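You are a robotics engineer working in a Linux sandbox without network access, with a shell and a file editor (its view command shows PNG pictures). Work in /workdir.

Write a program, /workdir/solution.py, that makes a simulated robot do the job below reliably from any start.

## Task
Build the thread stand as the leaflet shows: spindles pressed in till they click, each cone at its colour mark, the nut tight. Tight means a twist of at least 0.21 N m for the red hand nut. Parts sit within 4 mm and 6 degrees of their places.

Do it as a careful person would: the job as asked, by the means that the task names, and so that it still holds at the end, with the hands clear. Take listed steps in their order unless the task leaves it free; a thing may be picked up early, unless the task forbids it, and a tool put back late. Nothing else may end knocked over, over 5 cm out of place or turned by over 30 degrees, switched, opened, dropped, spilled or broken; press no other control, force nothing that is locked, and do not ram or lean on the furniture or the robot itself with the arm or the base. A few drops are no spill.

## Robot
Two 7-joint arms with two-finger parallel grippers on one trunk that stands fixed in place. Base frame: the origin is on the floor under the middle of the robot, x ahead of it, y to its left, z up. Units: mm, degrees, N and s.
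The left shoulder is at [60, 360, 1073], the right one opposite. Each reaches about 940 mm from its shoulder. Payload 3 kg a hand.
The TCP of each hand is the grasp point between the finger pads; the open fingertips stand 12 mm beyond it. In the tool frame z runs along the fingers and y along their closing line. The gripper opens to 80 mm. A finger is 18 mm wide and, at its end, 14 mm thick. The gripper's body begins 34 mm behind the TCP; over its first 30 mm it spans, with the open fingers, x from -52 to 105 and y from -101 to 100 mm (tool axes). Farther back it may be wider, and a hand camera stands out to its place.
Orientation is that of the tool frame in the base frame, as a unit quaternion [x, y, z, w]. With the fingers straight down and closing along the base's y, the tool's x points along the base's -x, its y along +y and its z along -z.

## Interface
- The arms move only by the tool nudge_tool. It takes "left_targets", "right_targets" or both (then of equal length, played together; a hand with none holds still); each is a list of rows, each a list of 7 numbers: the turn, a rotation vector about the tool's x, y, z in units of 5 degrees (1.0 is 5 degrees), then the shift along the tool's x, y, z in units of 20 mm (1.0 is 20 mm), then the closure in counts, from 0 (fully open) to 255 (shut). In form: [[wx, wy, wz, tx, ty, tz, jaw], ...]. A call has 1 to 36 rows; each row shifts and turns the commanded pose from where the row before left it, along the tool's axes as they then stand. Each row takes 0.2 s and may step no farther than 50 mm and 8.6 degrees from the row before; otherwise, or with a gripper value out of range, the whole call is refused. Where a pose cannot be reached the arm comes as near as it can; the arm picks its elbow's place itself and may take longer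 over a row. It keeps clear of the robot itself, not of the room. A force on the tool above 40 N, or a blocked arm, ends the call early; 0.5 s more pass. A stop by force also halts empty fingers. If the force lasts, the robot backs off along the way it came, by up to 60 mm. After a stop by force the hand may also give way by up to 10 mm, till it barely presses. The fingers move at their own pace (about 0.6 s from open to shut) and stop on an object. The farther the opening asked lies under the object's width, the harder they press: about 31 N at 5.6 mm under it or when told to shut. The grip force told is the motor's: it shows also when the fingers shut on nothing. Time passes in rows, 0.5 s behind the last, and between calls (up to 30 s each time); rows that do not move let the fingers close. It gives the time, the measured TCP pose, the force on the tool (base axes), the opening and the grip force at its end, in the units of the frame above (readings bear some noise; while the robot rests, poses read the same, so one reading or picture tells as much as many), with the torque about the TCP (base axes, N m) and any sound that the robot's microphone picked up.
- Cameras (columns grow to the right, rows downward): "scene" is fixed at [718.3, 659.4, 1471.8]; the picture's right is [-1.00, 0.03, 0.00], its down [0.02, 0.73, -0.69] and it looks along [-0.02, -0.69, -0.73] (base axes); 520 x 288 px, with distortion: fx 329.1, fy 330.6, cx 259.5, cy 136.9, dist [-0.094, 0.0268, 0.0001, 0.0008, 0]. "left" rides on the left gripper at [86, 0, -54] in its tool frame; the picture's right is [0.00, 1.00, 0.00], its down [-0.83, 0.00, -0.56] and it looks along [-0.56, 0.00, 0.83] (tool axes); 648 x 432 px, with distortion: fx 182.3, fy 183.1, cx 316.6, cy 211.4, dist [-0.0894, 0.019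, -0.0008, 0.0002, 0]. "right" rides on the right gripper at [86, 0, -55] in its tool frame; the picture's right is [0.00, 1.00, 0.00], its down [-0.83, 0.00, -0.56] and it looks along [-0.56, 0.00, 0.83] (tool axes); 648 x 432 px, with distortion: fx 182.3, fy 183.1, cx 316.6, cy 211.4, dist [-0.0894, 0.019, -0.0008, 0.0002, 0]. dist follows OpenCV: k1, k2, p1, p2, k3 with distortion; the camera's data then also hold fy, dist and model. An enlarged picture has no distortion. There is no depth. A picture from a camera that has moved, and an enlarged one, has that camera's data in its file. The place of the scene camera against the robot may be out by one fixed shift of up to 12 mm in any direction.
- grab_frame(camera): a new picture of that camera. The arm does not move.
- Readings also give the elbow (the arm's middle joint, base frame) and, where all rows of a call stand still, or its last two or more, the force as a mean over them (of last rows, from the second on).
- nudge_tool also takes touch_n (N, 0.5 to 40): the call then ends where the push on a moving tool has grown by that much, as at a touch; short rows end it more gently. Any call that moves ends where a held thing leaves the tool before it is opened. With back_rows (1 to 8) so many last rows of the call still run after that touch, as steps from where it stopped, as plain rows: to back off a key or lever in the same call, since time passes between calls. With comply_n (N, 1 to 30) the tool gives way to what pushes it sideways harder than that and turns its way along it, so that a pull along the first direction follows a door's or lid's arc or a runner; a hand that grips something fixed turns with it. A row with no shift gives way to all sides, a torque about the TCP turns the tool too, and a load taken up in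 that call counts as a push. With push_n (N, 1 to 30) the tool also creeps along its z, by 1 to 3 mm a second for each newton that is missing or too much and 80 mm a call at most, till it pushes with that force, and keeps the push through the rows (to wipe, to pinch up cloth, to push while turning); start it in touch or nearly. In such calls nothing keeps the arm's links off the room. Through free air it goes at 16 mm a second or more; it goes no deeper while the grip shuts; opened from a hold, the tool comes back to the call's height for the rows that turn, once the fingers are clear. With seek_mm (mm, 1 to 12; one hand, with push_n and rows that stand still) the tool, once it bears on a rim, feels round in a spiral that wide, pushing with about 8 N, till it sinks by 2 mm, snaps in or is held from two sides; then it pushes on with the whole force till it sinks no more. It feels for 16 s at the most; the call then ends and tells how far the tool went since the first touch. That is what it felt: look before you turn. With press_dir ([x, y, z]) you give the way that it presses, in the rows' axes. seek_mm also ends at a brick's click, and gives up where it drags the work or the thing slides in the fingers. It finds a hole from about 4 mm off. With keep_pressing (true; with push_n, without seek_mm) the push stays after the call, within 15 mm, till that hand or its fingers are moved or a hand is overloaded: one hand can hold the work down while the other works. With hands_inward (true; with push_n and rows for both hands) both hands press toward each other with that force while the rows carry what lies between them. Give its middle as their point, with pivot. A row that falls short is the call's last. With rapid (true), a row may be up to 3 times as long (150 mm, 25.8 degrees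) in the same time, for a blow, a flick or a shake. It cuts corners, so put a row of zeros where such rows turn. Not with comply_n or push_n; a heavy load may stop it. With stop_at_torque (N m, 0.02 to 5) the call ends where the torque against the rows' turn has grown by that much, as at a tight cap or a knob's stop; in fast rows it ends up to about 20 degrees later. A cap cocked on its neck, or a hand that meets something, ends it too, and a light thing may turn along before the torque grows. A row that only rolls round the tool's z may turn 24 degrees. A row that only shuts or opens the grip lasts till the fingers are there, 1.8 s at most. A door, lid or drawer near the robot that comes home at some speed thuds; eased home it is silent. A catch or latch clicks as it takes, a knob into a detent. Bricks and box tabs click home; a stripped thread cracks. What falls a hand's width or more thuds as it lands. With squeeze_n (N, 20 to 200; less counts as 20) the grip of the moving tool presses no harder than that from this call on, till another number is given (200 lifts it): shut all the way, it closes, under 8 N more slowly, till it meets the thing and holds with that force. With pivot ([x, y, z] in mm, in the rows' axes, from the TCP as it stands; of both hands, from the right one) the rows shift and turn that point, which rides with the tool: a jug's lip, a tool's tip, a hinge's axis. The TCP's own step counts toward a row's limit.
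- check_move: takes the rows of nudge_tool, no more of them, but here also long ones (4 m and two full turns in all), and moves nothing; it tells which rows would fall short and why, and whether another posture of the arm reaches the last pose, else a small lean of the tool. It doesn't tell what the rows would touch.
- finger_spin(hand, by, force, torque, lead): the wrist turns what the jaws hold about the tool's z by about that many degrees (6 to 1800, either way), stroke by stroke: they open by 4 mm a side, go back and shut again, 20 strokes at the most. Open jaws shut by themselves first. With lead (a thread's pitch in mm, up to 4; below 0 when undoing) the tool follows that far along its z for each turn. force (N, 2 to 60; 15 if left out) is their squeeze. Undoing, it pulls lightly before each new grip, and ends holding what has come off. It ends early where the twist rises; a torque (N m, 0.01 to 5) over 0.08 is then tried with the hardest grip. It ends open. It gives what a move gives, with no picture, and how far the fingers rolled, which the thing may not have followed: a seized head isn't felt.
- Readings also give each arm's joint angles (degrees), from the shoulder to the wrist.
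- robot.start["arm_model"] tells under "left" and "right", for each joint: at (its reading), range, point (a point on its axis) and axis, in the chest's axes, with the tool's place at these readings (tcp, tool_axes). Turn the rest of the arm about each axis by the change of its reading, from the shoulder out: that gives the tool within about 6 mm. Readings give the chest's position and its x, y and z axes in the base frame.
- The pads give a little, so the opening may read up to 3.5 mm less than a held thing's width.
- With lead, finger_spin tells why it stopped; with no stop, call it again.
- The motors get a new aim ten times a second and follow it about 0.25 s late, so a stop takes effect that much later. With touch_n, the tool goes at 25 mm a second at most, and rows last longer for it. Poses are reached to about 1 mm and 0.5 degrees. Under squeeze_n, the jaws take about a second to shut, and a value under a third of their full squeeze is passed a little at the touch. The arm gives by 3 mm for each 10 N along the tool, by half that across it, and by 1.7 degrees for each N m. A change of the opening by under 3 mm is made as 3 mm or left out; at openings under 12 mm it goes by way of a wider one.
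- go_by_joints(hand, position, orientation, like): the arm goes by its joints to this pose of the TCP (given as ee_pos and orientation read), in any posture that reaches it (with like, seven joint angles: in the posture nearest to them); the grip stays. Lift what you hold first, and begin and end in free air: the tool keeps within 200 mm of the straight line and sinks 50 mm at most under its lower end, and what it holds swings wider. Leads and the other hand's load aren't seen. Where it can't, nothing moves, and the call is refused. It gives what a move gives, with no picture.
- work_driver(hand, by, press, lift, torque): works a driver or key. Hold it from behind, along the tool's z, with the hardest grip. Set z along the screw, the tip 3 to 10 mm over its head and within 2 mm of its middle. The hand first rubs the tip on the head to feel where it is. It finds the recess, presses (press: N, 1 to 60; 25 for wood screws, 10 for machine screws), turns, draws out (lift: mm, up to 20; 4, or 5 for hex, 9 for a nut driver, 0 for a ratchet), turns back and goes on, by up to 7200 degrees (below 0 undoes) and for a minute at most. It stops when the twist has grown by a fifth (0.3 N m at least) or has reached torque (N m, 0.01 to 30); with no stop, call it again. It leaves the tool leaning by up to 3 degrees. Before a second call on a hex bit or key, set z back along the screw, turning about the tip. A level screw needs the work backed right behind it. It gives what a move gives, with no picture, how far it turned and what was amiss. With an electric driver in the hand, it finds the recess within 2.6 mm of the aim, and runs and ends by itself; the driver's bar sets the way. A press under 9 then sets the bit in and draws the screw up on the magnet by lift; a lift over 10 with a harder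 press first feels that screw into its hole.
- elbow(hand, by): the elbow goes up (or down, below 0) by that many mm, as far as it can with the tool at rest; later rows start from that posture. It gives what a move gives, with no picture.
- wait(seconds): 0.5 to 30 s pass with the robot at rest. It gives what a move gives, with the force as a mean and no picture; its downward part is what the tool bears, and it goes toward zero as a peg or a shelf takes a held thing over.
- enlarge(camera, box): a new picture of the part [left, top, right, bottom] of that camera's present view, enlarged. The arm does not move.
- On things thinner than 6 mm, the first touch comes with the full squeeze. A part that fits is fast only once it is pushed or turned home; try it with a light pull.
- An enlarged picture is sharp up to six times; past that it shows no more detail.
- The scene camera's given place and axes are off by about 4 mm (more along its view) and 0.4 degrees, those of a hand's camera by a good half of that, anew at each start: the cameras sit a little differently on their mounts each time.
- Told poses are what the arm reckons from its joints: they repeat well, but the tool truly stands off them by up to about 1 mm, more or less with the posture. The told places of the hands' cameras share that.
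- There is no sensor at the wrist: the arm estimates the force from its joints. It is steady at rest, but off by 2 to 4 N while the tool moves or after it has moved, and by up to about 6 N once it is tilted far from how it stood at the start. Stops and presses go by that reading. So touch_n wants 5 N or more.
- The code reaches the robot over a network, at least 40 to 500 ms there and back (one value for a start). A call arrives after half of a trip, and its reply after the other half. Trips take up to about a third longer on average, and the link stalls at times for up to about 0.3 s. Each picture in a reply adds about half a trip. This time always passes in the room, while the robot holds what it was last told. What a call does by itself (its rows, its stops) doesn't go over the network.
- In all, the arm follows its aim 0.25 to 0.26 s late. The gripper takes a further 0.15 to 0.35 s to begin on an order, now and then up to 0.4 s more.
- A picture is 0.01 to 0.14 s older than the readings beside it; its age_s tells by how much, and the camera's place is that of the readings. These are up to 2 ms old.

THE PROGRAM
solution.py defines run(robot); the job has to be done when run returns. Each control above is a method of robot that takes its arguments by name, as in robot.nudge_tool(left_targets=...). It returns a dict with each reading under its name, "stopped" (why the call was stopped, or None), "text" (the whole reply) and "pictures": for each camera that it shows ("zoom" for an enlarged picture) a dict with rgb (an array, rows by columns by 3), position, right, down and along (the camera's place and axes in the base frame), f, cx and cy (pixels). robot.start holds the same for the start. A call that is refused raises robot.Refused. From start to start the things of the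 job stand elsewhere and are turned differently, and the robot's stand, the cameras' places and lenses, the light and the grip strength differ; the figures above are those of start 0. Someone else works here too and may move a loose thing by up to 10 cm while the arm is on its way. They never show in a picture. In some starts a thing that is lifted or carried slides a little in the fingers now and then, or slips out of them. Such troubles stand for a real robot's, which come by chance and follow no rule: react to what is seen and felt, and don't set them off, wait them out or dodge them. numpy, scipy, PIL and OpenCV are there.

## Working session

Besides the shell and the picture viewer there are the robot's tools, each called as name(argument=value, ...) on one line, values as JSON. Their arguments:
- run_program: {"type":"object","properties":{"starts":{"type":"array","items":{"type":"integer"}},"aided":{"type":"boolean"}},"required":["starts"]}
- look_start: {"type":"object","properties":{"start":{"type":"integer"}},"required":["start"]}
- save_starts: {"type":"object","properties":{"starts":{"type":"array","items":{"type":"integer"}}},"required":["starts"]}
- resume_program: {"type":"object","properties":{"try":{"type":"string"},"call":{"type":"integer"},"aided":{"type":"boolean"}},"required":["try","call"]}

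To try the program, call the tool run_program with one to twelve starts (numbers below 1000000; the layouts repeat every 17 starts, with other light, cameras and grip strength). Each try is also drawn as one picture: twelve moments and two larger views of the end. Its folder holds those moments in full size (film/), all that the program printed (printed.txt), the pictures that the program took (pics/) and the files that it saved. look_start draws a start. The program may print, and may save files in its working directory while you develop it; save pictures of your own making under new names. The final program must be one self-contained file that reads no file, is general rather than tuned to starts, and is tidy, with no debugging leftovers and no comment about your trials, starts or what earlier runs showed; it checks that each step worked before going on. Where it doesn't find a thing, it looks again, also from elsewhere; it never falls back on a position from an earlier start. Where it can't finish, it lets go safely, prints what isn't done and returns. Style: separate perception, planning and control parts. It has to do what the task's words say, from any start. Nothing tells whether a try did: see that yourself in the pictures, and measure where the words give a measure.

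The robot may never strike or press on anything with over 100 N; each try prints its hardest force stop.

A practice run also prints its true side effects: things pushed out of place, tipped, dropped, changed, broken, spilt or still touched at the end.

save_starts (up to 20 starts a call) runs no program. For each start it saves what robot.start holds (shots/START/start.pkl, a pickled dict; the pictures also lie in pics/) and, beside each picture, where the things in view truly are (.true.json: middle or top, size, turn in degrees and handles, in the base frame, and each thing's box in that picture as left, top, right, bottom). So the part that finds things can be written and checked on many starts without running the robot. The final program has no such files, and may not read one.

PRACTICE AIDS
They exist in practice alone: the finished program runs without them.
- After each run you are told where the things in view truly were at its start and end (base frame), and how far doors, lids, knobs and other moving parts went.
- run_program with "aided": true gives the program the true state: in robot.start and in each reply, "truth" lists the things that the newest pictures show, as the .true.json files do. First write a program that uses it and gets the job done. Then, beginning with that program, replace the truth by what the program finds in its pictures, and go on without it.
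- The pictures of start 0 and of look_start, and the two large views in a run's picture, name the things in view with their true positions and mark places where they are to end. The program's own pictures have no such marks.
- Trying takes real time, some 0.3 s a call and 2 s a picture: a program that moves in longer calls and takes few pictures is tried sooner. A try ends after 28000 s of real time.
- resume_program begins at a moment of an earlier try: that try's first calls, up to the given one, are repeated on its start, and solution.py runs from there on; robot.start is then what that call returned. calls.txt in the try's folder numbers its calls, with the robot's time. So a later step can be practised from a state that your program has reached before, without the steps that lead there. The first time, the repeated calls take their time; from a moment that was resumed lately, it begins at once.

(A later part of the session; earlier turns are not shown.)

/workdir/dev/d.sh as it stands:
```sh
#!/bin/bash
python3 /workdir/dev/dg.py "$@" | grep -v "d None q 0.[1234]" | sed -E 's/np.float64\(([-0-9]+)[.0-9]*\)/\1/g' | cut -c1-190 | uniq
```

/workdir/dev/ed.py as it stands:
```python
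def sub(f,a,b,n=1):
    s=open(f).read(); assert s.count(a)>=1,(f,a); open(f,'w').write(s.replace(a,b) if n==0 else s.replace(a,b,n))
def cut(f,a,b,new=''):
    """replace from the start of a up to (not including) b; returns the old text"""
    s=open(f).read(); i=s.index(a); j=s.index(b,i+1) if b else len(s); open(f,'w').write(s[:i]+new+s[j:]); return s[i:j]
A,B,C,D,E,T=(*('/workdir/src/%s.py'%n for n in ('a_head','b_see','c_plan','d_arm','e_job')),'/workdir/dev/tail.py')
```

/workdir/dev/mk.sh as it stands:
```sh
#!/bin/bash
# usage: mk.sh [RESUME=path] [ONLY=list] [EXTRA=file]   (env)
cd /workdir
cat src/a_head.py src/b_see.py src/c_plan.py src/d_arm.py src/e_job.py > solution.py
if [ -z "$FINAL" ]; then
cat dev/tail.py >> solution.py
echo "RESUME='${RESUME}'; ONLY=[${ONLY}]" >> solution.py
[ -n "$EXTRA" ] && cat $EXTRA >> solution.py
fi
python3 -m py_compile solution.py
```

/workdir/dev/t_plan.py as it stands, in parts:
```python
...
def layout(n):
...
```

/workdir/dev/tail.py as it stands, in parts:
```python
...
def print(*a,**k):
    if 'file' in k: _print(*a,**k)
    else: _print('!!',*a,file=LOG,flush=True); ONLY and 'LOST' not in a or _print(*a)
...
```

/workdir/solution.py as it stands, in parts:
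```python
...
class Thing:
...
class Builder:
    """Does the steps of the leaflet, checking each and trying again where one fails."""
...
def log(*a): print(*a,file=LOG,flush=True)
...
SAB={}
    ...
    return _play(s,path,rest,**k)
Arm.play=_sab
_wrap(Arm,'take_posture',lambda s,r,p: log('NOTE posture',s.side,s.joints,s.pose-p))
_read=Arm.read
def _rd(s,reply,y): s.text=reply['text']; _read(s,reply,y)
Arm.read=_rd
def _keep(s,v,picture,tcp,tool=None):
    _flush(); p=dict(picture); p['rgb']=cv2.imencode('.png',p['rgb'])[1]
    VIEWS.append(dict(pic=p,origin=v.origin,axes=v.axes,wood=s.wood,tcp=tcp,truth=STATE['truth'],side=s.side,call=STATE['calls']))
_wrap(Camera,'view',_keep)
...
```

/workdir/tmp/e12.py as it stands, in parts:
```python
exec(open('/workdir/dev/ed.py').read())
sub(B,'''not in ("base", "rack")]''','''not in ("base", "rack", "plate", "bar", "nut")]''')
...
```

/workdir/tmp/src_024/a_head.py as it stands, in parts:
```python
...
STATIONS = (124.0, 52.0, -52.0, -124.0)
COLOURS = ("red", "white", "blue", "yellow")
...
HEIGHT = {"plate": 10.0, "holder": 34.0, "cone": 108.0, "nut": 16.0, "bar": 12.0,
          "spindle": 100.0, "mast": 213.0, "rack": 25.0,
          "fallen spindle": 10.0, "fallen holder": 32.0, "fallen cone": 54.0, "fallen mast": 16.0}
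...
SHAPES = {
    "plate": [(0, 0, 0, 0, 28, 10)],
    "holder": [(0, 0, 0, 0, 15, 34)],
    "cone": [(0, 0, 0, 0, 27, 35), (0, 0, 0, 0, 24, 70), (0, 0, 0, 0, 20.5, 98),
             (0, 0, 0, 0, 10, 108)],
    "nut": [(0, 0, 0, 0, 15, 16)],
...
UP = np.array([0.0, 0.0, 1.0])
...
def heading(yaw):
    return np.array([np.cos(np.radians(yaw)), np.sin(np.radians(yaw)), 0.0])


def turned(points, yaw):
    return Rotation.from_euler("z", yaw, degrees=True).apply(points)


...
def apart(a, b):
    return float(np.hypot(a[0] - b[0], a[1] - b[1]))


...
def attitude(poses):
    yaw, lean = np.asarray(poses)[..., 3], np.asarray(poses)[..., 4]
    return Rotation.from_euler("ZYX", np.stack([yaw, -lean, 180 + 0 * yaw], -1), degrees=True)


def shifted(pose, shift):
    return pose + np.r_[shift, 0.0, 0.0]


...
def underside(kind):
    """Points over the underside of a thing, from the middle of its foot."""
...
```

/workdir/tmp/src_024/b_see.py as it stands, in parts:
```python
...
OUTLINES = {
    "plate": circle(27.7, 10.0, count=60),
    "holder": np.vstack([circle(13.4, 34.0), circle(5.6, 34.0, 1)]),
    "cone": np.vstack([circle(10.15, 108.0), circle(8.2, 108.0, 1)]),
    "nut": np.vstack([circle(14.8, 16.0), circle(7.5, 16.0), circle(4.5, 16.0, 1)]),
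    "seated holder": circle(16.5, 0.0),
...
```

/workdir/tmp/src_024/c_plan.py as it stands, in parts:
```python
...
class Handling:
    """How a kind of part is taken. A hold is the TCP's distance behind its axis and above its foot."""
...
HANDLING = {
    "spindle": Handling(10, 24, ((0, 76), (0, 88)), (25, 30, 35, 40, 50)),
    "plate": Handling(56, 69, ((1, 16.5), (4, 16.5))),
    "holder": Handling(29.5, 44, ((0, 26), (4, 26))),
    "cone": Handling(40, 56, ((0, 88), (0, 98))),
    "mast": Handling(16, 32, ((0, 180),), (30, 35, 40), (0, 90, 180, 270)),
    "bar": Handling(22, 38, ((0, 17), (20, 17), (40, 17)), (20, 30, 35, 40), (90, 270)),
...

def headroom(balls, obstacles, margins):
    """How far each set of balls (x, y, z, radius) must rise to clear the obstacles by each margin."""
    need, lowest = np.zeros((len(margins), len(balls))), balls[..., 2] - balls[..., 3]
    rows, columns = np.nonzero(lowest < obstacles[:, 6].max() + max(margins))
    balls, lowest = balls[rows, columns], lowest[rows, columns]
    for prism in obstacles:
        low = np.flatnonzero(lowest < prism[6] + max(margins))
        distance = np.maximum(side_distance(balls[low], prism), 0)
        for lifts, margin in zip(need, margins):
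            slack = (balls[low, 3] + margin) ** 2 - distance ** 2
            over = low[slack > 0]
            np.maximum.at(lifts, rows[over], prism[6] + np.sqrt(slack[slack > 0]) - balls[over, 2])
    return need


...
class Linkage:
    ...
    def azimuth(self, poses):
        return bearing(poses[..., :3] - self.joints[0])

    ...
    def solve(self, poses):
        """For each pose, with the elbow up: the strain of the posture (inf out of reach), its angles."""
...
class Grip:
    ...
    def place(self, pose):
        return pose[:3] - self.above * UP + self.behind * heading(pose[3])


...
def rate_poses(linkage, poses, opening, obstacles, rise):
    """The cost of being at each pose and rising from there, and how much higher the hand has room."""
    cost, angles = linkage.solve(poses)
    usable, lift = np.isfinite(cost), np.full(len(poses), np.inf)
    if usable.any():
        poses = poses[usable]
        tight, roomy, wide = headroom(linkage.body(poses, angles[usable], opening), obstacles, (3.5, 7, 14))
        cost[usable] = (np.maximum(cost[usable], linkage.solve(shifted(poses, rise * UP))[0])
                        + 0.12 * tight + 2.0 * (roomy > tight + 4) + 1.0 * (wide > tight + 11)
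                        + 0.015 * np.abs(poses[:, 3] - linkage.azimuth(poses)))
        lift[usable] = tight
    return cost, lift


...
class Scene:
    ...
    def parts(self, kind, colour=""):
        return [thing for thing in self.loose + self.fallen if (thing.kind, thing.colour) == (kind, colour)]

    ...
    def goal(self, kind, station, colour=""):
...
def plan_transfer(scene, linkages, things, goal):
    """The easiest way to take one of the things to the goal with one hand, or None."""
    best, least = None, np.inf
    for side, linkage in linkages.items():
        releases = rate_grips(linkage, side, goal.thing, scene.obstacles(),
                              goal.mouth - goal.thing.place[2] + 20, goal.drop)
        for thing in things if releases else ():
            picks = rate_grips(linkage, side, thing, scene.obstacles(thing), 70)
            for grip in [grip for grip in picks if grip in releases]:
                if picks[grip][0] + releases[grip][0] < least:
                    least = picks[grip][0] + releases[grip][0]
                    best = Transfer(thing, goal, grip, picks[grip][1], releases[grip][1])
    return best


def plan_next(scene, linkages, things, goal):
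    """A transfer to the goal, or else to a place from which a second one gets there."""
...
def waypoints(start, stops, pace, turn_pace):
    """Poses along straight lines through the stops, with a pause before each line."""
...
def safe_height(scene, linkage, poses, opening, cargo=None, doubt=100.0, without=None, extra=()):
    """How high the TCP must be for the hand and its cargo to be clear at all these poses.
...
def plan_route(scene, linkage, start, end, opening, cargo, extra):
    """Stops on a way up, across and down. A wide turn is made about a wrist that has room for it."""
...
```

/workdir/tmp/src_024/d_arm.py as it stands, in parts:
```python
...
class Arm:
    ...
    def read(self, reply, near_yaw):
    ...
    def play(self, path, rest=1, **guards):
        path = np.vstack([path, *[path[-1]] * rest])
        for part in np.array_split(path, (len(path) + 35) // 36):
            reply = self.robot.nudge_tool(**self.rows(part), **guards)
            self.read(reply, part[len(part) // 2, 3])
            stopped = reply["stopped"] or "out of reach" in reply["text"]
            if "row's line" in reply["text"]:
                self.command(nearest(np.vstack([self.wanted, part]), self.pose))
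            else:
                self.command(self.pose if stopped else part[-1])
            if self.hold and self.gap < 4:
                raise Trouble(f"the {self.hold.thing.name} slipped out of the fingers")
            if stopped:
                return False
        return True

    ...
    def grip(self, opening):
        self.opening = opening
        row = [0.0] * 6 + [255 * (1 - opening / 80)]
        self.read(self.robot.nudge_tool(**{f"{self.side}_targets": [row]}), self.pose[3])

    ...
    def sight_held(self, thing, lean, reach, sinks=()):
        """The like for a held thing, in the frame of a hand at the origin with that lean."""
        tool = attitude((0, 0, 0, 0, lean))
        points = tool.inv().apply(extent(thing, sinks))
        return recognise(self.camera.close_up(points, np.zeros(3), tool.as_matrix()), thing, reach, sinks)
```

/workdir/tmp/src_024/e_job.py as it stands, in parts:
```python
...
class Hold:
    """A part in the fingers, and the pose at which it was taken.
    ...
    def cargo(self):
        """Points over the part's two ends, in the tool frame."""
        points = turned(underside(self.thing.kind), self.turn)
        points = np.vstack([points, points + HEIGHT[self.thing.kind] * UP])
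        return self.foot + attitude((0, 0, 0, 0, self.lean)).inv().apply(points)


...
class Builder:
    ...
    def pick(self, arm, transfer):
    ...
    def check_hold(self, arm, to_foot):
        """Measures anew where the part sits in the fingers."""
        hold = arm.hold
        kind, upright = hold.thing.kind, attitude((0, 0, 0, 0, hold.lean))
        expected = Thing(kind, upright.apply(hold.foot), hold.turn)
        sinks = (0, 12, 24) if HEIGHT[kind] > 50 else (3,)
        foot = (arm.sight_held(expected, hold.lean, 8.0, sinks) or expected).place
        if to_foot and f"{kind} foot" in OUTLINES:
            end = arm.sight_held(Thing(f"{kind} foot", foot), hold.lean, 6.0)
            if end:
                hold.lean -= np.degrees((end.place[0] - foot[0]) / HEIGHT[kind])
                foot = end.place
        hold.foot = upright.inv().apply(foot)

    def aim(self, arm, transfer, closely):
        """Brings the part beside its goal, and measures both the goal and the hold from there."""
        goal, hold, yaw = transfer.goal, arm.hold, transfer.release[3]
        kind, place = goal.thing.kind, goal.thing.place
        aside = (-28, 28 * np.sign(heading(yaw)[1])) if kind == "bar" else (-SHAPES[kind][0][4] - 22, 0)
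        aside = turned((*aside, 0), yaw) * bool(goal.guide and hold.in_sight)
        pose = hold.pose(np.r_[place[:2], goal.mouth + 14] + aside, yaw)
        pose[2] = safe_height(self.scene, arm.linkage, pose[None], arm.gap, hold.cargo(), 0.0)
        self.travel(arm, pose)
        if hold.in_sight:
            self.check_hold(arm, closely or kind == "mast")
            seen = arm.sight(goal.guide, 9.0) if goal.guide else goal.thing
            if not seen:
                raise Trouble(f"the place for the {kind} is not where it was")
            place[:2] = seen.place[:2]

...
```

```bash
cd /workdir && cat > tmp/e13.py <<'EOF'
exec(open('/workdir/dev/ed.py').read())
sub(C,'''    "mast": Handling(16, 32, ((0, 180),), (30, 35, 40), (0, 90, 180, 270)),''','''    "mast": Handling(16, 32, ((0, 168),), (40, 45), (0, 90, 180, 270)),''')
sub(C,'''def headroom(''','''def sag(kind):
    """How far a part may slide down in the fingers and still be held."""
    return 30.0 if HEIGHT[kind] > 50 else 4.0


def headroom(''')
sub(C,'''                        + 0.015 * np.abs(poses[:, 3] - linkage.azimuth(poses)))''','''                        + 0.015 * np.abs(poses[:, 3] - linkage.azimuth(poses))
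                        + 0.04 * np.maximum(np.abs(poses[:, 1] - linkage.joints[0, 1]) - 540, 0))''')
sub(C,'''                              goal.mouth - goal.thing.place[2] + 20, goal.drop)''','''                              goal.mouth - goal.thing.place[2] + 15 + sag(goal.thing.kind), goal.drop)''')
sub(E,'''        """Points over the part's two ends, in the tool frame."""
        points = turned(underside(self.thing.kind), self.turn)
        points = np.vstack([points, points + HEIGHT[self.thing.kind] * UP])
''','''        """Points over the part's two ends, also where it would be after a slide, in the tool frame."""
        kind = self.thing.kind
        points = turned(underside(kind), self.turn)
        points = np.vstack([points + height * UP for height in (-sag(kind), 0, HEIGHT[kind])])
''')
sub(E,'''goal.mouth + 14] + aside, yaw)''','''goal.mouth + 12 + sag(kind)] + aside, yaw)''')
sub(E,'''        foot = (arm.sight_held(expected, hold.lean, 8.0, sinks) or expected).place
        if to_foot and f"{kind} foot" in OUTLINES:''','''        foot = (arm.sight_held(expected, hold.lean, 8.0, sinks) or expected).place
        if (to_foot or apart(foot, expected.place) > 3) and f"{kind} foot" in OUTLINES:''')
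sub(D,'''            if self.hold and self.gap < 4:''','''            if "left the tool" in reply["text"]:
                self.grip(self.opening)
            if self.hold and self.gap < 4:''')
EOF
python3 tmp/e13.py && cat > dev/t_route.py <<'EOF'
exec(open('/workdir/dev/t_plan.py').read().split("if __name__")[0])
exec('@dataclass\nclass Hold:'+open('/workdir/src/e_job.py').read().split('class Hold:')[1].split('PARK =')[0])
for n in map(int,sys.argv[1:]):
    sc,L=layout(n); out=[]
    steps=[(k,s,'') for k in('spindle','plate','holder') for s in STATIONS]+[('cone',s,c) for s,c in zip(STATIONS[::-1],COLOURS[::-1])]+[('mast',0,''),('bar',0,'')]
    for k,s,c in steps:
        g=sc.goal(k,s); txt=k[0]+':'
        for _ in range(3):
            tr=plan_next(sc,L,sc.parts(k,c),g)
            if not tr: txt+='FAIL(%d)'%len(sc.parts(k,c)); break
            sc.loose.remove(tr.thing); tr.goal.thing.colour=c; lk=L[tr.grip.side]
            h=Hold(tr.thing,tr.pick,attitude(tr.pick).inv().apply(tr.thing.place-tr.pick[:3]),tr.pick[4],tr.thing.yaw-tr.pick[3]); yaw=tr.release[3]
            aside = (-28, 28 * np.sign(heading(yaw)[1])) if k == "bar" else (-SHAPES[k][0][4] - 22, 0)
            pose=h.pose(np.r_[tr.goal.thing.place[:2],tr.goal.mouth+12+sag(k)]+turned((*aside,0),yaw),yaw); w=HANDLING[k].width
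            pose[2]=safe_height(sc,lk,pose[None],w,h.cargo(),0.0)
            st=shifted(tr.pick,10*UP); r=plan_route(sc,lk,st,pose,w,h.cargo(),())
            strain=lk.solve(waypoints(st,r,20,5))[0].max()
            if k in('mast','cone','bar') or strain>5: txt+='%s%d,z%d,s%.0f%s'%(tr.grip.side[0].upper(),tr.grip.lean,r[0][2],strain,'*'*(len(r)>3))
            if tr.goal is g:
                if k=='spindle': g.thing.place[2]=756
                sc.fitted.append(g.thing); break
            txt+='>>'; sc.loose.append(tr.goal.thing)
        if len(txt)>2: out.append(txt)
    print(n,' '.join(out),flush=True)
EOF
(python3 dev/t_route.py 0 1 2 3 4 5 6 7 8 > tmp/o1 2>&1 & python3 dev/t_route.py 9 10 11 12 13 14 15 16 > tmp/o2 2>&1; wait); cat tmp/o1 tmp/o2
```

```text
0 c:R25,z984,s0 c:L25,z986,s0 c:L20,z986,s0 c:L20,z1007,s1 m:R40,z1100,s0 b:L40,z980,s0*
1 s:R50,z1075,s5 c:L35,z983,s0 c:L25,z986,s0 c:L20,z986,s0 c:L20,z1008,s1 m:R40,z1100,s0 b:L40,z980,s0*
2 c:L35,z985,s0 c:L20,z986,s0 c:L20,z986,s0 c:L20,z979,s1 m:R40,z1100,s0 b:L35,z980,s0*
3 s:>> c:L40,z984,s0 c:L35,z986,s0 c:L20,z986,s0 c:L25,z1006,s0 m:R40,z1100,s0 b:R40,z980,s0*
4 s:>> s:R50,z1076,s5 s:R50,z1075,s6 c:L35,z979,s0 c:L25,z978,s0 c:L25,z986,s0 c:L20,z1009,s1 m:R40,z1100,s4 b:R40,z980,s0*
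5 s:R50,z1075,s5 c:L30,z985,s0 c:L35,z986,s0 c:L20,z986,s0 c:L20,z1009,s0 m:R40,z1100,s0 b:L30,z980,s0*
6 c:L35,z983,s0 c:L25,z984,s0 c:L20,z986,s0 c:L20,z1005,s0 m:R40,z1100,s0 b:R40,z980,s0*
7 s:R50,z1075,s6 s:R50,z1075,s6 c:L30,z986,s0 c:L25,z986,s0 c:L30,z986,s0 c:L20,z1007,s0 m:R40,z1100,s0 b:R30,z980,s0*
8 c:R40,z984,s3 c:L30,z986,s0 c:L20,z986,s0 c:L20,z1003,s2 m:R40,z1099,s0 b:L40,z980,s0*
9 c:R30,z984,s0 c:L25,z986,s0 c:L20,z986,s0 c:L20,z985,s0 m:R40,z1100,s0 b:L35,z980,s0*
10 c:L30,z984,s0 c:L20,z986,s0 c:L40,z986,s4 c:L20,z1003,s0 m:R40,z1100,s0 b:L30,z980,s0*
11 c:R30,z982,s0 c:L25,z984,s0 c:L20,z986,s0 c:L20,z1008,s0 m:R40,z1100,s0 b:L40,z980,s0*
12 c:L30,z981,s0 c:L20,z986,s0 c:L20,z986,s0 c:L20,z1003,s0 m:R40,z1100,s0 b:L35,z980,s0*
13 s:R50,z1076,s6 c:L35,z985,s0 c:L20,z986,s0 c:L20,z986,s0 c:L20,z983,s0 m:R40,z1100,s0 b:L35,z980,s0*
14 c:L30,z978,s0 c:L25,z978,s0 c:L20,z977,s0 c:L20,z1003,s2 m:R40,z1100,s0 b:R40,z980,s0*
15 c:L25,z982,s0 c:L20,z986,s0 c:L20,z986,s0 c:L20,z1005,s1 m:R40,z1100,s0 b:L20,z980,s0*
16 s:R50,z1071,s5 c:L25,z984,s0 c:L20,z986,s0 c:L20,z986,s0 c:L20,z1003,s0 m:R40,z1100,s0 b:L20,z980,s0*
```

```bash
cd /workdir && cat > tmp/e14.py <<'EOF'
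exec(open('/workdir/dev/ed.py').read())
sub(T,'''Arm.play=_sab
''','''Arm.play=_sab
_take=Builder.take
def _slide(s,arm,thing,pose):
    if SAB.get('slide '+thing.kind):
        d=SAB['slide '+thing.kind].pop(0); log('NOTE slide',d); thing=Thing(thing.kind,thing.place+d*UP,thing.yaw,thing.colour); pose=shifted(pose,d*UP)
    return _take(s,arm,thing,pose)
Builder.take=_slide
''')
EOF
python3 tmp/e14.py; echo "SAB.update({'slide spindle':[27,0,14,30],'slide mast':[27],'slide cone':[12,0,18]})" > tmp/sab2.py; EXTRA=tmp/sab2.py dev/mk.sh; tail -2 solution.py
```

```text
RESUME=''; ONLY=[]
SAB.update({'slide spindle':[27,0,14,30],'slide mast':[27],'slide cone':[12,0,18]})
```

run_program(starts=[18,19,20,21,23,25], aided=true)

```text
start 18: the program ran to its end; ended at 1120 s after 535 calls; force stops 0; side effects: none; picture: runs/026_start18/film.png
truly, at the start (base frame, mm): stand base middle [789.0, 7.0, 762.0], turned -91.0 degrees; black cone plate middle [577.0, -177.0, 745.0], turned -99.0 degrees; cone holder middle [609.0, 102.0, 757.0], turned -84.0 degrees; red thread cone middle [610.0, 306.0, 794.0], turned -113.0 degrees; black cone plate middle [623.0, -347.0, 745.0], turned -117.0 degrees; cone holder middle [682.0, 74.0, 757.0], turned -81.0 degrees; white thread cone middle [798.0, 247.0, 794.0], turned -89.0 degrees; black cone plate middle [659.0, -213.0, 745.0], turned -104.0 degrees; cone holder middle [694.0, -6.0, 757.0], turned -82.0 degrees; blue thread cone middle [767.0, 369.0, 794.0], turned -121.0 degrees; black cone plate middle [716.0, -306.0, 745.0], turned -121.0 degrees; cone holder middle [621.0, -65.0, 757.0], turned -95.0 degrees; yellow thread cone middle [699.0, 272.0, 794.0], turned -74.0 degrees;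 square mast middle [826.0, -203.0, 851.0], turned -79.0 degrees; thread guide bar middle [557.0, 11.0, 746.0], turned -87.0 degrees; spindle middle [835.0, -247.0, 795.0], turned -79.0 degrees
truly, at the end (base frame, mm): stand base middle [789.0, 7.0, 762.0], turned -91.0 degrees; black cone plate middle [800.0, 131.0, 777.0], turned -72.0 degrees; red thread cone middle [803.0, 129.0, 836.0], turned -69.0 degrees; black cone plate middle [795.0, -117.0, 777.0], turned -48.0 degrees; white thread cone middle [800.0, 61.0, 836.0], turned -100.0 degrees; black cone plate middle [799.0, 59.0, 777.0], turned -66.0 degrees; blue thread cone middle [797.0, -44.0, 836.0], turned -152.0 degrees; black cone plate middle [796.0, -45.0, 777.0], turned -98.0 degrees; yellow thread cone middle [797.0, -117.0, 836.0], turned -135.0 degrees; square mast middle [797.0, 7.0, 862.0], turned -89.0 degrees; thread guide bar middle [797.0, 7.0, 952.0], turned 88.0 degrees; red hand nut middle [797.0, 7.0, 966.0], turned -152.0 degrees; pin block middle [843.0, -291.0, 752.0], turned -79.0 degrees
Trying again: the fingers did not close on the spindle.
Trying again: the holder slipped out of the fingers.
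[0.04, -0.05, -0.03, 0.02, -0.06, -0.09, -0.05, 0.07, 0.02, 0.1, 0.04, 0.03, 0.12, 0.02, 0.01, 0.06, 0.16, 0.06, -0.01, -0.01, 0.02, 0.02, 0.08, 0.4, 0.55]

start 19: the program ran to its end; ended at 1380 s after 577 calls; force stops 0; side effects: none; picture: runs/026_start19/film.png
truly, at the start (base frame, mm): stand base middle [777.0, 11.0, 762.0], turned -84.0 degrees; black cone plate middle [576.0, -209.0, 745.0], turned -101.0 degrees; cone holder middle [666.0, 103.0, 757.0], turned -100.0 degrees; red thread cone middle [603.0, 320.0, 794.0], turned -85.0 degrees; black cone plate middle [617.0, -327.0, 745.0], turned -99.0 degrees; cone holder middle [635.0, 45.0, 757.0], turned -87.0 degrees; white thread cone middle [791.0, 232.0, 794.0], turned -103.0 degrees; black cone plate middle [732.0, -203.0, 745.0], turned -94.0 degrees; cone holder middle [652.0, -39.0, 757.0], turned -65.0 degrees; blue thread cone middle [716.0, 315.0, 794.0], turned -104.0 degrees; black cone plate middle [750.0, -298.0, 745.0], turned -72.0 degrees; cone holder middle [638.0, -103.0, 757.0], turned -80.0 degrees; yellow thread cone middle [694.0, 225.0, 794.0], turned -92.0 degrees; square mast middle [875.0, -238.0, 851.0], turned -99.0 degrees; thread guide bar middle [574.0, 8.0, 746.0], turned -95.0 degrees; spindle middle [868.0, -282.0, 795.0], turned -99.0 degrees
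truly, at the end (base frame, mm): stand base middle [777.0, 11.0, 762.0], turned -84.0 degrees; black cone plate middle [772.0, 135.0, 777.0], turned -79.0 degrees; red thread cone middle [772.0, 133.0, 836.0], turned -29.0 degrees; black cone plate middle [792.0, -39.0, 777.0], turned -112.0 degrees; white thread cone middle [781.0, 65.0, 836.0], turned -116.0 degrees; black cone plate middle [799.0, -111.0, 777.0], turned -95.0 degrees; blue thread cone middle [793.0, -40.0, 836.0], turned -133.0 degrees; black cone plate middle [780.0, 64.0, 777.0], turned -40.0 degrees; yellow thread cone middle [801.0, -111.0, 836.0], turned -115.0 degrees; square mast middle [785.0, 12.0, 862.0], turned -81.0 degrees; thread guide bar middle [785.0, 12.0, 952.0], turned 95.0 degrees; red hand nut middle [785.0, 12.0, 966.0], turned 172.0 degrees; pin block middle [861.0, -327.0, 752.0], turned -99.0 degrees
Trying again: the fingers did not close on the holder.
[0.0, -0.14, -0.09, -0.11, -0.21, -0.01, -0.04, 0.07, -0.03, -0.01, -0.02, 0.0, -0.08, 0.0, 0.0, 0.01, 0.13, -0.13, -0.03, -0.05, 0.02, 0.16, 0.0, 0.15, -0.07, 0.14, 0.29, 0.12, 0.1, 0.38]

start 20: the program ran to its end; ended at 369 s after 153 calls; force stops 2, the hardest at 40 N; side effects: none; picture: runs/026_start20/film.png
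truly, at the start (base frame, mm): stand base middle [822.0, -3.0, 762.0], turned -96.0 degrees; black cone plate middle [579.0, -196.0, 745.0], turned -99.0 degrees; cone holder middle [711.0, 118.0, 757.0], turned -76.0 degrees; red thread cone middle [732.0, 315.0, 794.0], turned -83.0 degrees; black cone plate middle [645.0, -307.0, 745.0], turned -101.0 degrees; cone holder middle [676.0, 25.0, 757.0], turned -72.0 degrees; white thread cone middle [881.0, 246.0, 794.0], turned -69.0 degrees; black cone plate middle [750.0, -220.0, 745.0], turned -86.0 degrees; cone holder middle [681.0, -33.0, 757.0], turned -97.0 degrees; blue thread cone middle [881.0, 342.0, 794.0], turned -67.0 degrees; black cone plate middle [727.0, -315.0, 745.0], turned -94.0 degrees; cone holder middle [713.0, -130.0, 757.0], turned -91.0 degrees; yellow thread cone middle [779.0, 224.0, 794.0], turned -114.0 degrees; square mast middle [834.0, -248.0, 851.0], turned -91.0 degrees; thread guide bar middle [608.0, 19.0, 746.0], turned -84.0 degrees; spindle middle [833.0, -293.0, 795.0], turned -91.0 degrees
truly, at the end (base frame, mm): stand base middle [822.0, -3.0, 762.0], turned -96.0 degrees; black cone plate middle [579.0, -196.0, 745.0], turned -99.0 degrees; cone holder middle [711.0, 118.0, 757.0], turned -76.0 degrees; red thread cone middle [732.0, 315.0, 794.0], turned -83.0 degrees; black cone plate middle [645.0, -307.0, 745.0], turned -101.0 degrees; cone holder middle [676.0, 25.0, 757.0], turned -72.0 degrees; white thread cone middle [881.0, 246.0, 794.0], turned -69.0 degrees; black cone plate middle [750.0, -220.0, 745.0], turned -86.0 degrees; cone holder middle [681.0, -33.0, 757.0], turned -97.0 degrees; blue thread cone middle [881.0, 342.0, 794.0], turned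 -67.0 degrees; black cone plate middle [727.0, -315.0, 745.0], turned -94.0 degrees; cone holder middle [713.0, -130.0, 757.0], turned -91.0 degrees; yellow thread cone middle [779.0, 224.0, 794.0], turned -114.0 degrees; square mast middle [834.0, -248.0, 851.0], turned -91.0 degrees; thread guide bar middle [639.0, 24.0, 746.0], turned -86.0 degrees; spindle middle [833.0, -293.0, 795.0], turned -91.0 degrees
Trying again: the fingers did not close on the spindle.
Trying again: the spindle is no longer where it was.
Trying again: the fingers did not close on the fallen spindle.
Trying again: the fingers did not close on the fallen spindle.
Trying again: the fingers did not close on the fallen spindle.
LOST the fingers did not close on the fallen spindle
<run_path>.Lost: the fingers did not close on the fallen spindle

start 21: the program ran to its end; ended at 945 s after 384 calls; force stops 1, the hardest at 40 N; side effects: none; picture: runs/026_start21/film.png
truly, at the start (base frame, mm): stand base middle [816.0, 13.0, 762.0], turned -101.0 degrees; black cone plate middle [647.0, -214.0, 745.0], turned -83.0 degrees; cone holder middle [653.0, 155.0, 757.0], turned -119.0 degrees; red thread cone middle [615.0, 288.0, 794.0], turned -127.0 degrees; black cone plate middle [561.0, -272.0, 745.0], turned -100.0 degrees; cone holder middle [652.0, 92.0, 757.0], turned -92.0 degrees; white thread cone middle [896.0, 255.0, 794.0], turned -89.0 degrees; black cone plate middle [729.0, -223.0, 745.0], turned -97.0 degrees; cone holder middle [636.0, -4.0, 757.0], turned -63.0 degrees; blue thread cone middle [807.0, 350.0, 794.0], turned -96.0 degrees; black cone plate middle [725.0, -339.0, 745.0], turned -73.0 degrees; cone holder middle [623.0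, -97.0, 757.0], turned -110.0 degrees; yellow thread cone middle [732.0, 264.0, 794.0], turned -70.0 degrees; square mast middle [811.0, -208.0, 851.0], turned -74.0 degrees; thread guide bar middle [563.0, -70.0, 746.0], turned -89.0 degrees; spindle middle [824.0, -251.0, 795.0], turned -74.0 degrees
truly, at the end (base frame, mm): stand base middle [816.0, 13.0, 762.0], turned -101.0 degrees; black cone plate middle [649.0, -214.0, 745.0], turned -83.0 degrees; cone holder middle [653.0, 155.0, 757.0], turned -119.0 degrees; red thread cone middle [615.0, 288.0, 794.0], turned -127.0 degrees; black cone plate middle [561.0, -272.0, 745.0], turned -100.0 degrees; cone holder middle [652.0, 92.0, 757.0], turned -92.0 degrees; white thread cone middle [896.0, 255.0, 794.0], turned -89.0 degrees; black cone plate middle [729.0, -223.0, 745.0], turned -97.0 degrees; cone holder middle [636.0, -4.0, 757.0], turned -63.0 degrees; blue thread cone middle [807.0, 350.0, 794.0], turned -96.0 degrees; black cone plate middle [725.0, -339.0, 745.0], turned -73.0 degrees; cone holder middle [629.0, -101.0, 757.0], turned -99.0 degrees; yellow thread cone middle [732.0, 264.0, 794.0], turned -70.0 degrees; square mast middle [811.0, -208.0, 851.0], turned -74.0 degrees; thread guide bar middle [608.0, -282.0, 746.0], turned -91.0 degrees; spindle middle [824.0, -251.0, 795.0], turned -74.0 degrees
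Trying again: the fingers did not close on the spindle.
Trying again: the fingers did not close on the spindle.
Trying again: the spindle slipped out of the fingers.
Trying again: the fingers did not close on the fallen spindle.
Trying again: the fallen spindle slipped out of the fingers.
Trying again: the fingers did not close on the fallen spindle.
Trying again: the fallen spindle slipped out of the fingers.
Trying again: the fallen spindle slipped out of the fingers.
LOST the fallen spindle slipped out of the fingers
<run_path>.Lost: the fallen spindle slipped out of the fingers

start 23: the program ran to its end; ended at 1223 s after 523 calls; force stops 0; side effects: none; picture: runs/026_start23/film.png
truly, at the start (base frame, mm): stand base middle [800.0, 20.0, 762.0], turned -93.0 degrees; black cone plate middle [607.0, -184.0, 745.0], turned -79.0 degrees; cone holder middle [575.0, 20.0, 757.0], turned -83.0 degrees; red thread cone middle [672.0, 364.0, 794.0], turned -62.0 degrees; black cone plate middle [598.0, -296.0, 745.0], turned -81.0 degrees; cone holder middle [680.0, 64.0, 757.0], turned -74.0 degrees; white thread cone middle [836.0, 250.0, 794.0], turned -61.0 degrees; black cone plate middle [730.0, -216.0, 745.0], turned -115.0 degrees; cone holder middle [669.0, -36.0, 757.0], turned -91.0 degrees; blue thread cone middle [791.0, 355.0, 794.0], turned -74.0 degrees; black cone plate middle [765.0, -331.0, 745.0], turned -121.0 degrees; cone holder middle [671.0, -99.0, 757.0], turned -90.0 degrees; yellow thread cone middle [727.0, 263.0, 794.0], turned -106.0 degrees; square mast middle [854.0, -234.0, 851.0], turned -89.0 degrees; thread guide bar middle [621.0, 8.0, 746.0], turned -90.0 degrees; spindle middle [855.0,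 -279.0, 795.0], turned -89.0 degrees
truly, at the end (base frame, mm): stand base middle [800.0, 20.0, 762.0], turned -93.0 degrees; black cone plate middle [814.0, 143.0, 777.0], turned -57.0 degrees; red thread cone middle [812.0, 143.0, 836.0], turned -24.0 degrees; black cone plate middle [801.0, -105.0, 777.0], turned -20.0 degrees; white thread cone middle [812.0, 71.0, 836.0], turned -74.0 degrees; black cone plate middle [806.0, -32.0, 777.0], turned -99.0 degrees; blue thread cone middle [807.0, -31.0, 836.0], turned -101.0 degrees; black cone plate middle [810.0, 71.0, 777.0], turned -88.0 degrees; yellow thread cone middle [802.0, -105.0, 836.0], turned -129.0 degrees; square mast middle [808.0, 19.0, 862.0], turned -90.0 degrees; thread guide bar middle [808.0, 20.0, 952.0], turned 87.0 degrees; red hand nut middle [808.0, 19.0, 966.0], turned -155.0 degrees; pin block middle [856.0, -324.0, 752.0], turned -89.0 degrees
Trying again: the fingers did not close on the spindle.
[-0.07, -0.04, -0.05, -0.05, -0.09, -0.06, -0.07, 0.03, 0.03, 0.01, -0.04, -0.05, 0.0, 0.0, 0.04, -0.05, 0.01, 0.03, -0.01, 0.01, -0.1, -0.09, -0.02, -0.02, 0.28, 0.33]

start 25: the program ran to its end; ended at 382 s after 166 calls; force stops 0; side effects: none; picture: runs/026_start25/film.png
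truly, at the start (base frame, mm): stand base middle [811.0, 9.0, 762.0], turned -80.0 degrees; black cone plate middle [606.0, -190.0, 745.0], turned -90.0 degrees; cone holder middle [628.0, 90.0, 757.0], turned -61.0 degrees; red thread cone middle [581.0, 308.0, 794.0], turned -101.0 degrees; black cone plate middle [620.0, -304.0, 745.0], turned -83.0 degrees; cone holder middle [686.0, 48.0, 757.0], turned -78.0 degrees; white thread cone middle [839.0, 234.0, 794.0], turned -91.0 degrees; black cone plate middle [685.0, -219.0, 745.0], turned -97.0 degrees; cone holder middle [642.0, -40.0, 757.0], turned -94.0 degrees; blue thread cone middle [881.0, 316.0, 794.0], turned -78.0 degrees; black cone plate middle [736.0, -343.0, 745.0], turned -80.0 degrees; cone holder middle [623.0, -125.0, 757.0], turned -100.0 degrees; yellow thread cone middle [720.0, 243.0, 794.0], turned -79.0 degrees; square mast middle [834.0, -221.0, 851.0], turned -92.0 degrees; thread guide bar middle [563.0, -5.0, 746.0], turned -84.0 degrees; spindle middle [832.0, -266.0, 795.0], turned -92.0 degrees
truly, at the end (base frame, mm): stand base middle [811.0, 9.0, 762.0], turned -80.0 degrees; black cone plate middle [606.0, -190.0, 745.0], turned -90.0 degrees; cone holder middle [628.0, 90.0, 757.0], turned -61.0 degrees; red thread cone middle [581.0, 308.0, 794.0], turned -101.0 degrees; black cone plate middle [620.0, -304.0, 745.0], turned -83.0 degrees; cone holder middle [686.0, 48.0, 757.0], turned -78.0 degrees; white thread cone middle [839.0, 234.0, 794.0], turned -91.0 degrees; black cone plate middle [685.0, -219.0, 745.0], turned -97.0 degrees; cone holder middle [642.0, -40.0, 757.0], turned -94.0 degrees; blue thread cone middle [881.0, 316.0, 794.0], turned -78.0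 degrees; black cone plate middle [736.0, -343.0, 745.0], turned -80.0 degrees; cone holder middle [623.0, -125.0, 757.0], turned -100.0 degrees; yellow thread cone middle [720.0, 243.0, 794.0], turned -79.0 degrees; square mast middle [834.0, -221.0, 851.0], turned -92.0 degrees; thread guide bar middle [563.0, -5.0, 746.0], turned -84.0 degrees; spindle middle [829.0, -41.0, 806.0], turned -82.0 degrees
Trying again: the spindle slipped out of the fingers.
Trying again: no spindle is to be had.
Trying again: no spindle is to be had.
Trying again: no spindle is to be had.
LOST no spindle is to be had
<run_path>.Lost: no spindle is to be had
```

```bash
cd /workdir; dev/d.sh 026 | grep -v "NOTE slide 0" | head -120
```

```text
## 026_start18 END 535 1120.3 real 1243 cpu 109
  spindle,124 NOTE slide 27
  spindle,124 !! Trying again: the fingers did not close on the spindle.
  spindle,52 NOTE slide 14
  spindle,52 see 20 spindle [-0.3 -0. -88.1] d [-0.5 -0.1 -14.7] yaw 40.0 q 0.69 []
  spindle,-52 NOTE slide 30
  spindle,-52 see 25 spindle [-0.4 -0. -75.7] d [0.1 -0. -31.3] yaw -15.0 q 0.75 []
  holder,52 !! Trying again: the holder slipped out of the fingers.
  cone,-124,ye NOTE slide 12
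  cone,-124,ye see 80 cone [-0.5 -0. -88.8] d [0. -0.1 -12.] yaw -30.0 q 0.86 []
  cone,-124,ye held off [ -0.2   0.  -12.2] tilt 0
  cone,52,whit NOTE slide 18
  cone,52,whit see 90 cone [-0.1 -0. -88.1] d [-0.1 -0.4 -17.7] yaw 10.0 q 0.73 []
  cone,52,whit held off [ -0.2   0.2 -18. ] tilt 1
  mast, NOTE slide 27
  mast, see 100 mast [-0.3 -0. -167.8] d [-0. 0.5 -26.2] yaw 0.2 q 0.56 []
  mast, held off [ -0.3   0.1 -27.1] tilt 0
## 026_start19 END 577 1379.2 real 1451 cpu 100
  spindle,124 NOTE slide 27
  spindle,124 see 11 spindle [0.2 -0. -76.2] d [0.3 -0. -27.2] yaw 5.0 q 0.76 []
  spindle,52 see 16 spindle [0.7 -0. -76.5] d [0.3 -0. -11.9] yaw 0.0 q 0.79 []
  spindle,-52 NOTE slide 14
  spindle,-52 see 21 spindle [-0. -0. -75.5] d [-0. 0.1 -14.4] yaw -5.0 q 0.76 []
  spindle,-124 NOTE slide 30
  spindle,-124 see 26 spindle [-0. -0. -77.3] d [0. -0. -30.1] yaw -10.0 q 0.73 []
  spindle,-124 held off [  0.2   0.7 -29.6] tilt 1
  holder,-124 !! Trying again: the fingers did not close on the holder.
  cone,-124,ye NOTE slide 12
  cone,-124,ye see 75 cone [-0.5 -0. -87.4] d [-0.2 0.2 -11.8] yaw 10.0 q 0.79 []
  cone,-124,ye held off [  0.    0.3 -12.4] tilt 0
  cone,52,whit NOTE slide 18
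  cone,52,whit see 85 cone [-0.5 -0. -88.5] d [-0. -0.1 -17.7] yaw 10.0 q 0.74 []
  cone,52,whit held off [  0.2  -0.4 -17.6] tilt 0
  cone,124,red held off [-1.1 -0.6 -3.6] tilt 1
  mast, NOTE slide 27
  mast, see 95 mast [0.2 -0. -168.] d [0.7 0.6 -26.5] yaw 0.7 q 0.57 []
  mast, held off [  0.3  -0.5 -29. ] tilt 0
  mast, held off [ 0.7  0.  -3.2] tilt 0
  mast, see 101 mast [0.9 -1. -194.5] d [-2.4 1.1 -11.3] yaw 0.0 q 0.58 []
  mast, held off [-1.4  0.3 -2.9] tilt 1
## 026_start20 END 153 367.9 real 270 cpu 92
  spindle,124 NOTE slide 27
  spindle,124 !! Trying again: the fingers did not close on the spindle.
  spindle,124 !! Trying again: the spindle is no longer where it was.
  spindle,124 NOTE fallen 18 fallen spindle [619.5 -35.9 753.] -84 q 0.51 True []
  spindle,124 NOTE fallen 21 fallen spindle [618.7 -25.5 753.] -84 q 0.47 True []
  spindle,124 NOTE take fallen spindle Grip(side='right', lean=0, behind=-0, above=16.0) [618.7 -25.5 769. -84. 0.] -> fallen spindle [560. 240. 756. -90. 0.] 42
  spindle,124 !! Trying again: the fingers did not close on the fallen spindle.
  spindle,124 NOTE fallen 24 fallen spindle [606.4 108.5 753.] -82 q 0.50 True []
  spindle,124 NOTE fallen 27 fallen spindle [617.5 109.9 753.] -82 q 0.50 True []
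  spindle,124 NOTE take fallen spindle Grip(side='right', lean=0, behind=-0, above=16.0) [617.5 109.9 769. -82. 0.] -> fallen spindle [560. 240. 756. -90. 0.] 42
  spindle,124 !! Trying again: the fingers did not close on the fallen spindle.
  spindle,124 NOTE fallen 30 fallen spindle [636.3 112.6 753.] -85 q 0.50 True []
  spindle,124 NOTE fallen 33 fallen spindle [636.2 112.4 753.] -85 q 0.52 True []
  spindle,124 NOTE take fallen spindle Grip(side='left', lean=0, behind=0, above=16.0) [636.2 112.4 769. 95. 0.] -> fallen spindle [560. -90. 756. 90. 0.] 42
  spindle,124 !! Trying again: the fingers did not close on the fallen spindle.
  spindle,124 NOTE fallen 36 fallen spindle [638.5 112.4 753.] -86 q 0.51 True []
  spindle,124 NOTE fallen 39 fallen spindle [638.5 112.5 753.] -86 q 0.51 True []
  spindle,124 NOTE take fallen spindle Grip(side='left', lean=0, behind=0, above=16.0) [638.5 112.5 769. 94.2 0.] -> fallen spindle [560. -90. 756. 90. 0.] 42
  spindle,124 !! LOST the fingers did not close on the fallen spindle
## 026_start21 END 384 943.4 real 616 cpu 201
  spindle,124 NOTE slide 27
  spindle,124 !! Trying again: the fingers did not close on the spindle.
  spindle,124 NOTE slide 14
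  spindle,124 see 20 spindle [0.6 -0. -76.1] d [-2. -0.1 -15.4] yaw 10.0 q 0.78 []
  spindle,52 NOTE slide 30
  spindle,52 !! Trying again: the fingers did not close on the spindle.
  spindle,52 !! Trying again: the spindle slipped out of the fingers.
  spindle,52 NOTE fallen 33 fallen spindle [780. 44.3 752.] 78 q 0.38 False []
  spindle,52 NOTE fallen 35 fallen spindle [562. -19.2 753.] -90 q 0.45 False []
  spindle,52 NOTE fallen 38 fallen spindle [782. 63.7 752.] 75 q 0.41 False []
  spindle,52 NOTE fallen 41 fallen spindle [570.4 -157.5 753.] -89 q 0.45 True []
  spindle,52 NOTE fallen 43 fallen spindle [570.6 -157.7 753.] -89 q 0.46 True []
  spindle,52 NOTE take fallen spindle Grip(side='right', lean=0, behind=-0, above=16.0) [570.6 -157.7 769. -89.2 0.] -> fallen spindle [610. -370. 756. -90. 0.] 42
  spindle,52 !! Trying again: the fingers did not close on the fallen spindle.
  spindle,52 NOTE fallen 46 fallen spindle [782. 61.5 752.] 75 q 0.40 False []
  spindle,52 NOTE fallen 49 fallen spindle [780. 45.1 752.] 81 q 0.38 False []
  spindle,52 NOTE fallen 52 fallen spindle [782. 44.7 752.] 78 q 0.37 False []
  spindle,52 NOTE fallen 56 fallen spindle [574.1 -157.4 753.] -88 q 0.46 True []
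  spindle,52 NOTE posture right [3.5, 4.6, 8.9, 116.6, -10.1, 34.9, -160.8] [0.3 -0.5 0.2 0.1 -0.2]
  spindle,52 NOTE fallen 58 fallen spindle [574.2 -157.4 753.] -88 q 0.47 True []
  spindle,52 NOTE take fallen spindle Grip(side='right', lean=0, behind=-0, above=16.0) [574.2 -157.4 769. -88. 0.] -> fallen spindle [610. -370. 756. -90. 0.] 42
  spindle,52 !! Trying again: the fallen spindle slipped out of the fingers.
  spindle,52 NOTE fallen 61 fallen spindle [572.5 -158.2 753.] -90 q 0.46 True []
  spindle,52 NOTE fallen 64 fallen spindle [572.9 -157.7 753.] -90 q 0.46 True []
  spindle,52 NOTE posture right [2.6, 4.6, 9.8, 116.9, -10.5, 34.6, -160.3] [-0.1 -0.2 -0.6 -0.1 0.1]
  spindle,52 NOTE take fallen spindle Grip(side='right', lean=0, behind=-0, above=16.0) [572.9 -157.7 769. -90. 0.] -> fallen spindle [610. -370. 756. -90. 0.] 42
  spindle,52 !! Trying again: the fingers did not close on the fallen spindle.
  spindle,52 NOTE fallen 67 fallen spindle [778. 52.5 752.] 81 q 0.41 False []
  spindle,52 NOTE fallen 70 fallen spindle [780. 43.6 752.] 78 q 0.38 False []
  spindle,52 NOTE fallen 76 fallen spindle [572. -23.7 753.] -90 q 0.46 True []
  spindle,52 NOTE fallen 78 fallen spindle [572. -24.5 753.] -90 q 0.46 True []
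  spindle,52 NOTE take fallen spindle Grip(side='right', lean=0, behind=-0, above=16.0) [572. -24.5 769. -90.2 0.] -> fallen spindle [610. -370. 756. -90. 0.] 42
  spindle,52 !! Trying again: the fallen spindle slipped out of the fingers.
  spindle,52 NOTE fallen 81 fallen spindle [570. -19.2 753.] -90 q 0.44 False []
  spindle,52 NOTE fallen 84 fallen spindle [782. 65.5 752.] 75 q 0.44 False []
  spindle,52 NOTE fallen 87 fallen spindle [780. 43.3 752.] 78 q 0.38 False []
  spindle,52 NOTE fallen 90 fallen spindle [780. 40.8 752.] 78 q 0.36 False []
  spindle,52 NOTE fallen 94 fallen spindle [572. -163.6 753.] -90 q 0.44 False []
  spindle,52 NOTE fallen 97 fallen spindle [576.2 -155.4 753.] -90 q 0.47 True []
  spindle,52 NOTE fallen 99 fallen spindle [576.7 -157.4 753.] -90 q 0.47 True []
  spindle,52 NOTE take fallen spindle Grip(side='right', lean=0, behind=-0, above=16.0) [576.7 -157.4 769. -90.5 0.] -> fallen spindle [610. -370. 756. -90. 0.] 42
  spindle,52 !! Trying again: the fallen spindle slipped out of the fingers.
  spindle,52 NOTE fallen 102 fallen spindle [583.3 -157.4 753.] -90 q 0.46 True []
  spindle,52 NOTE fallen 105 fallen spindle [583.8 -157.4 753.] -90 q 0.47 True []
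  spindle,52 NOTE posture right [11.7, 4.5, 0.5, 116.8, -9, 34.4, -161.2] [0.5 -0.5 -0.2 -0.1 -0.]
  spindle,52 NOTE take fallen spindle Grip(side='right', lean=0, behind=-0, above=16.0) [583.8 -157.4 769. -90.2 0.] -> fallen spindle [610. -370. 756. -90. 0.] 42
  spindle,52 !! LOST the fallen spindle slipped out of the fingers
## 026_start23 END 523 1222.9 real 1254 cpu 93
  spindle,124 NOTE slide 27
  spindle,124 !! Trying again: the fingers did not close on the spindle.
  spindle,52 NOTE slide 14
  spindle,52 see 20 spindle [0.2 -0. -87.8] d [0. -0. -14.4] yaw 55.0 q 0.73 []
  spindle,-52 NOTE slide 30
  spindle,-52 see 25 spindle [0.2 -0. -75.6] d [-0.2 0.1 -29.2] yaw -5.0 q 0.75 []
  cone,-124,ye NOTE slide 12
  cone,-124,ye see 75 cone [-0.2 -0. -87.9] d [-0.2 0.1 -12.] yaw 10.0 q 0.80 []
  cone,-124,ye held off [  0.5  -0.2 -11.7] tilt 0
  cone,52,whit NOTE slide 18
  cone,52,whit see 85 cone [-0.1 -0. -88.5] d [-0.1 -0. -18.2] yaw 10.0 q 0.74 []
```

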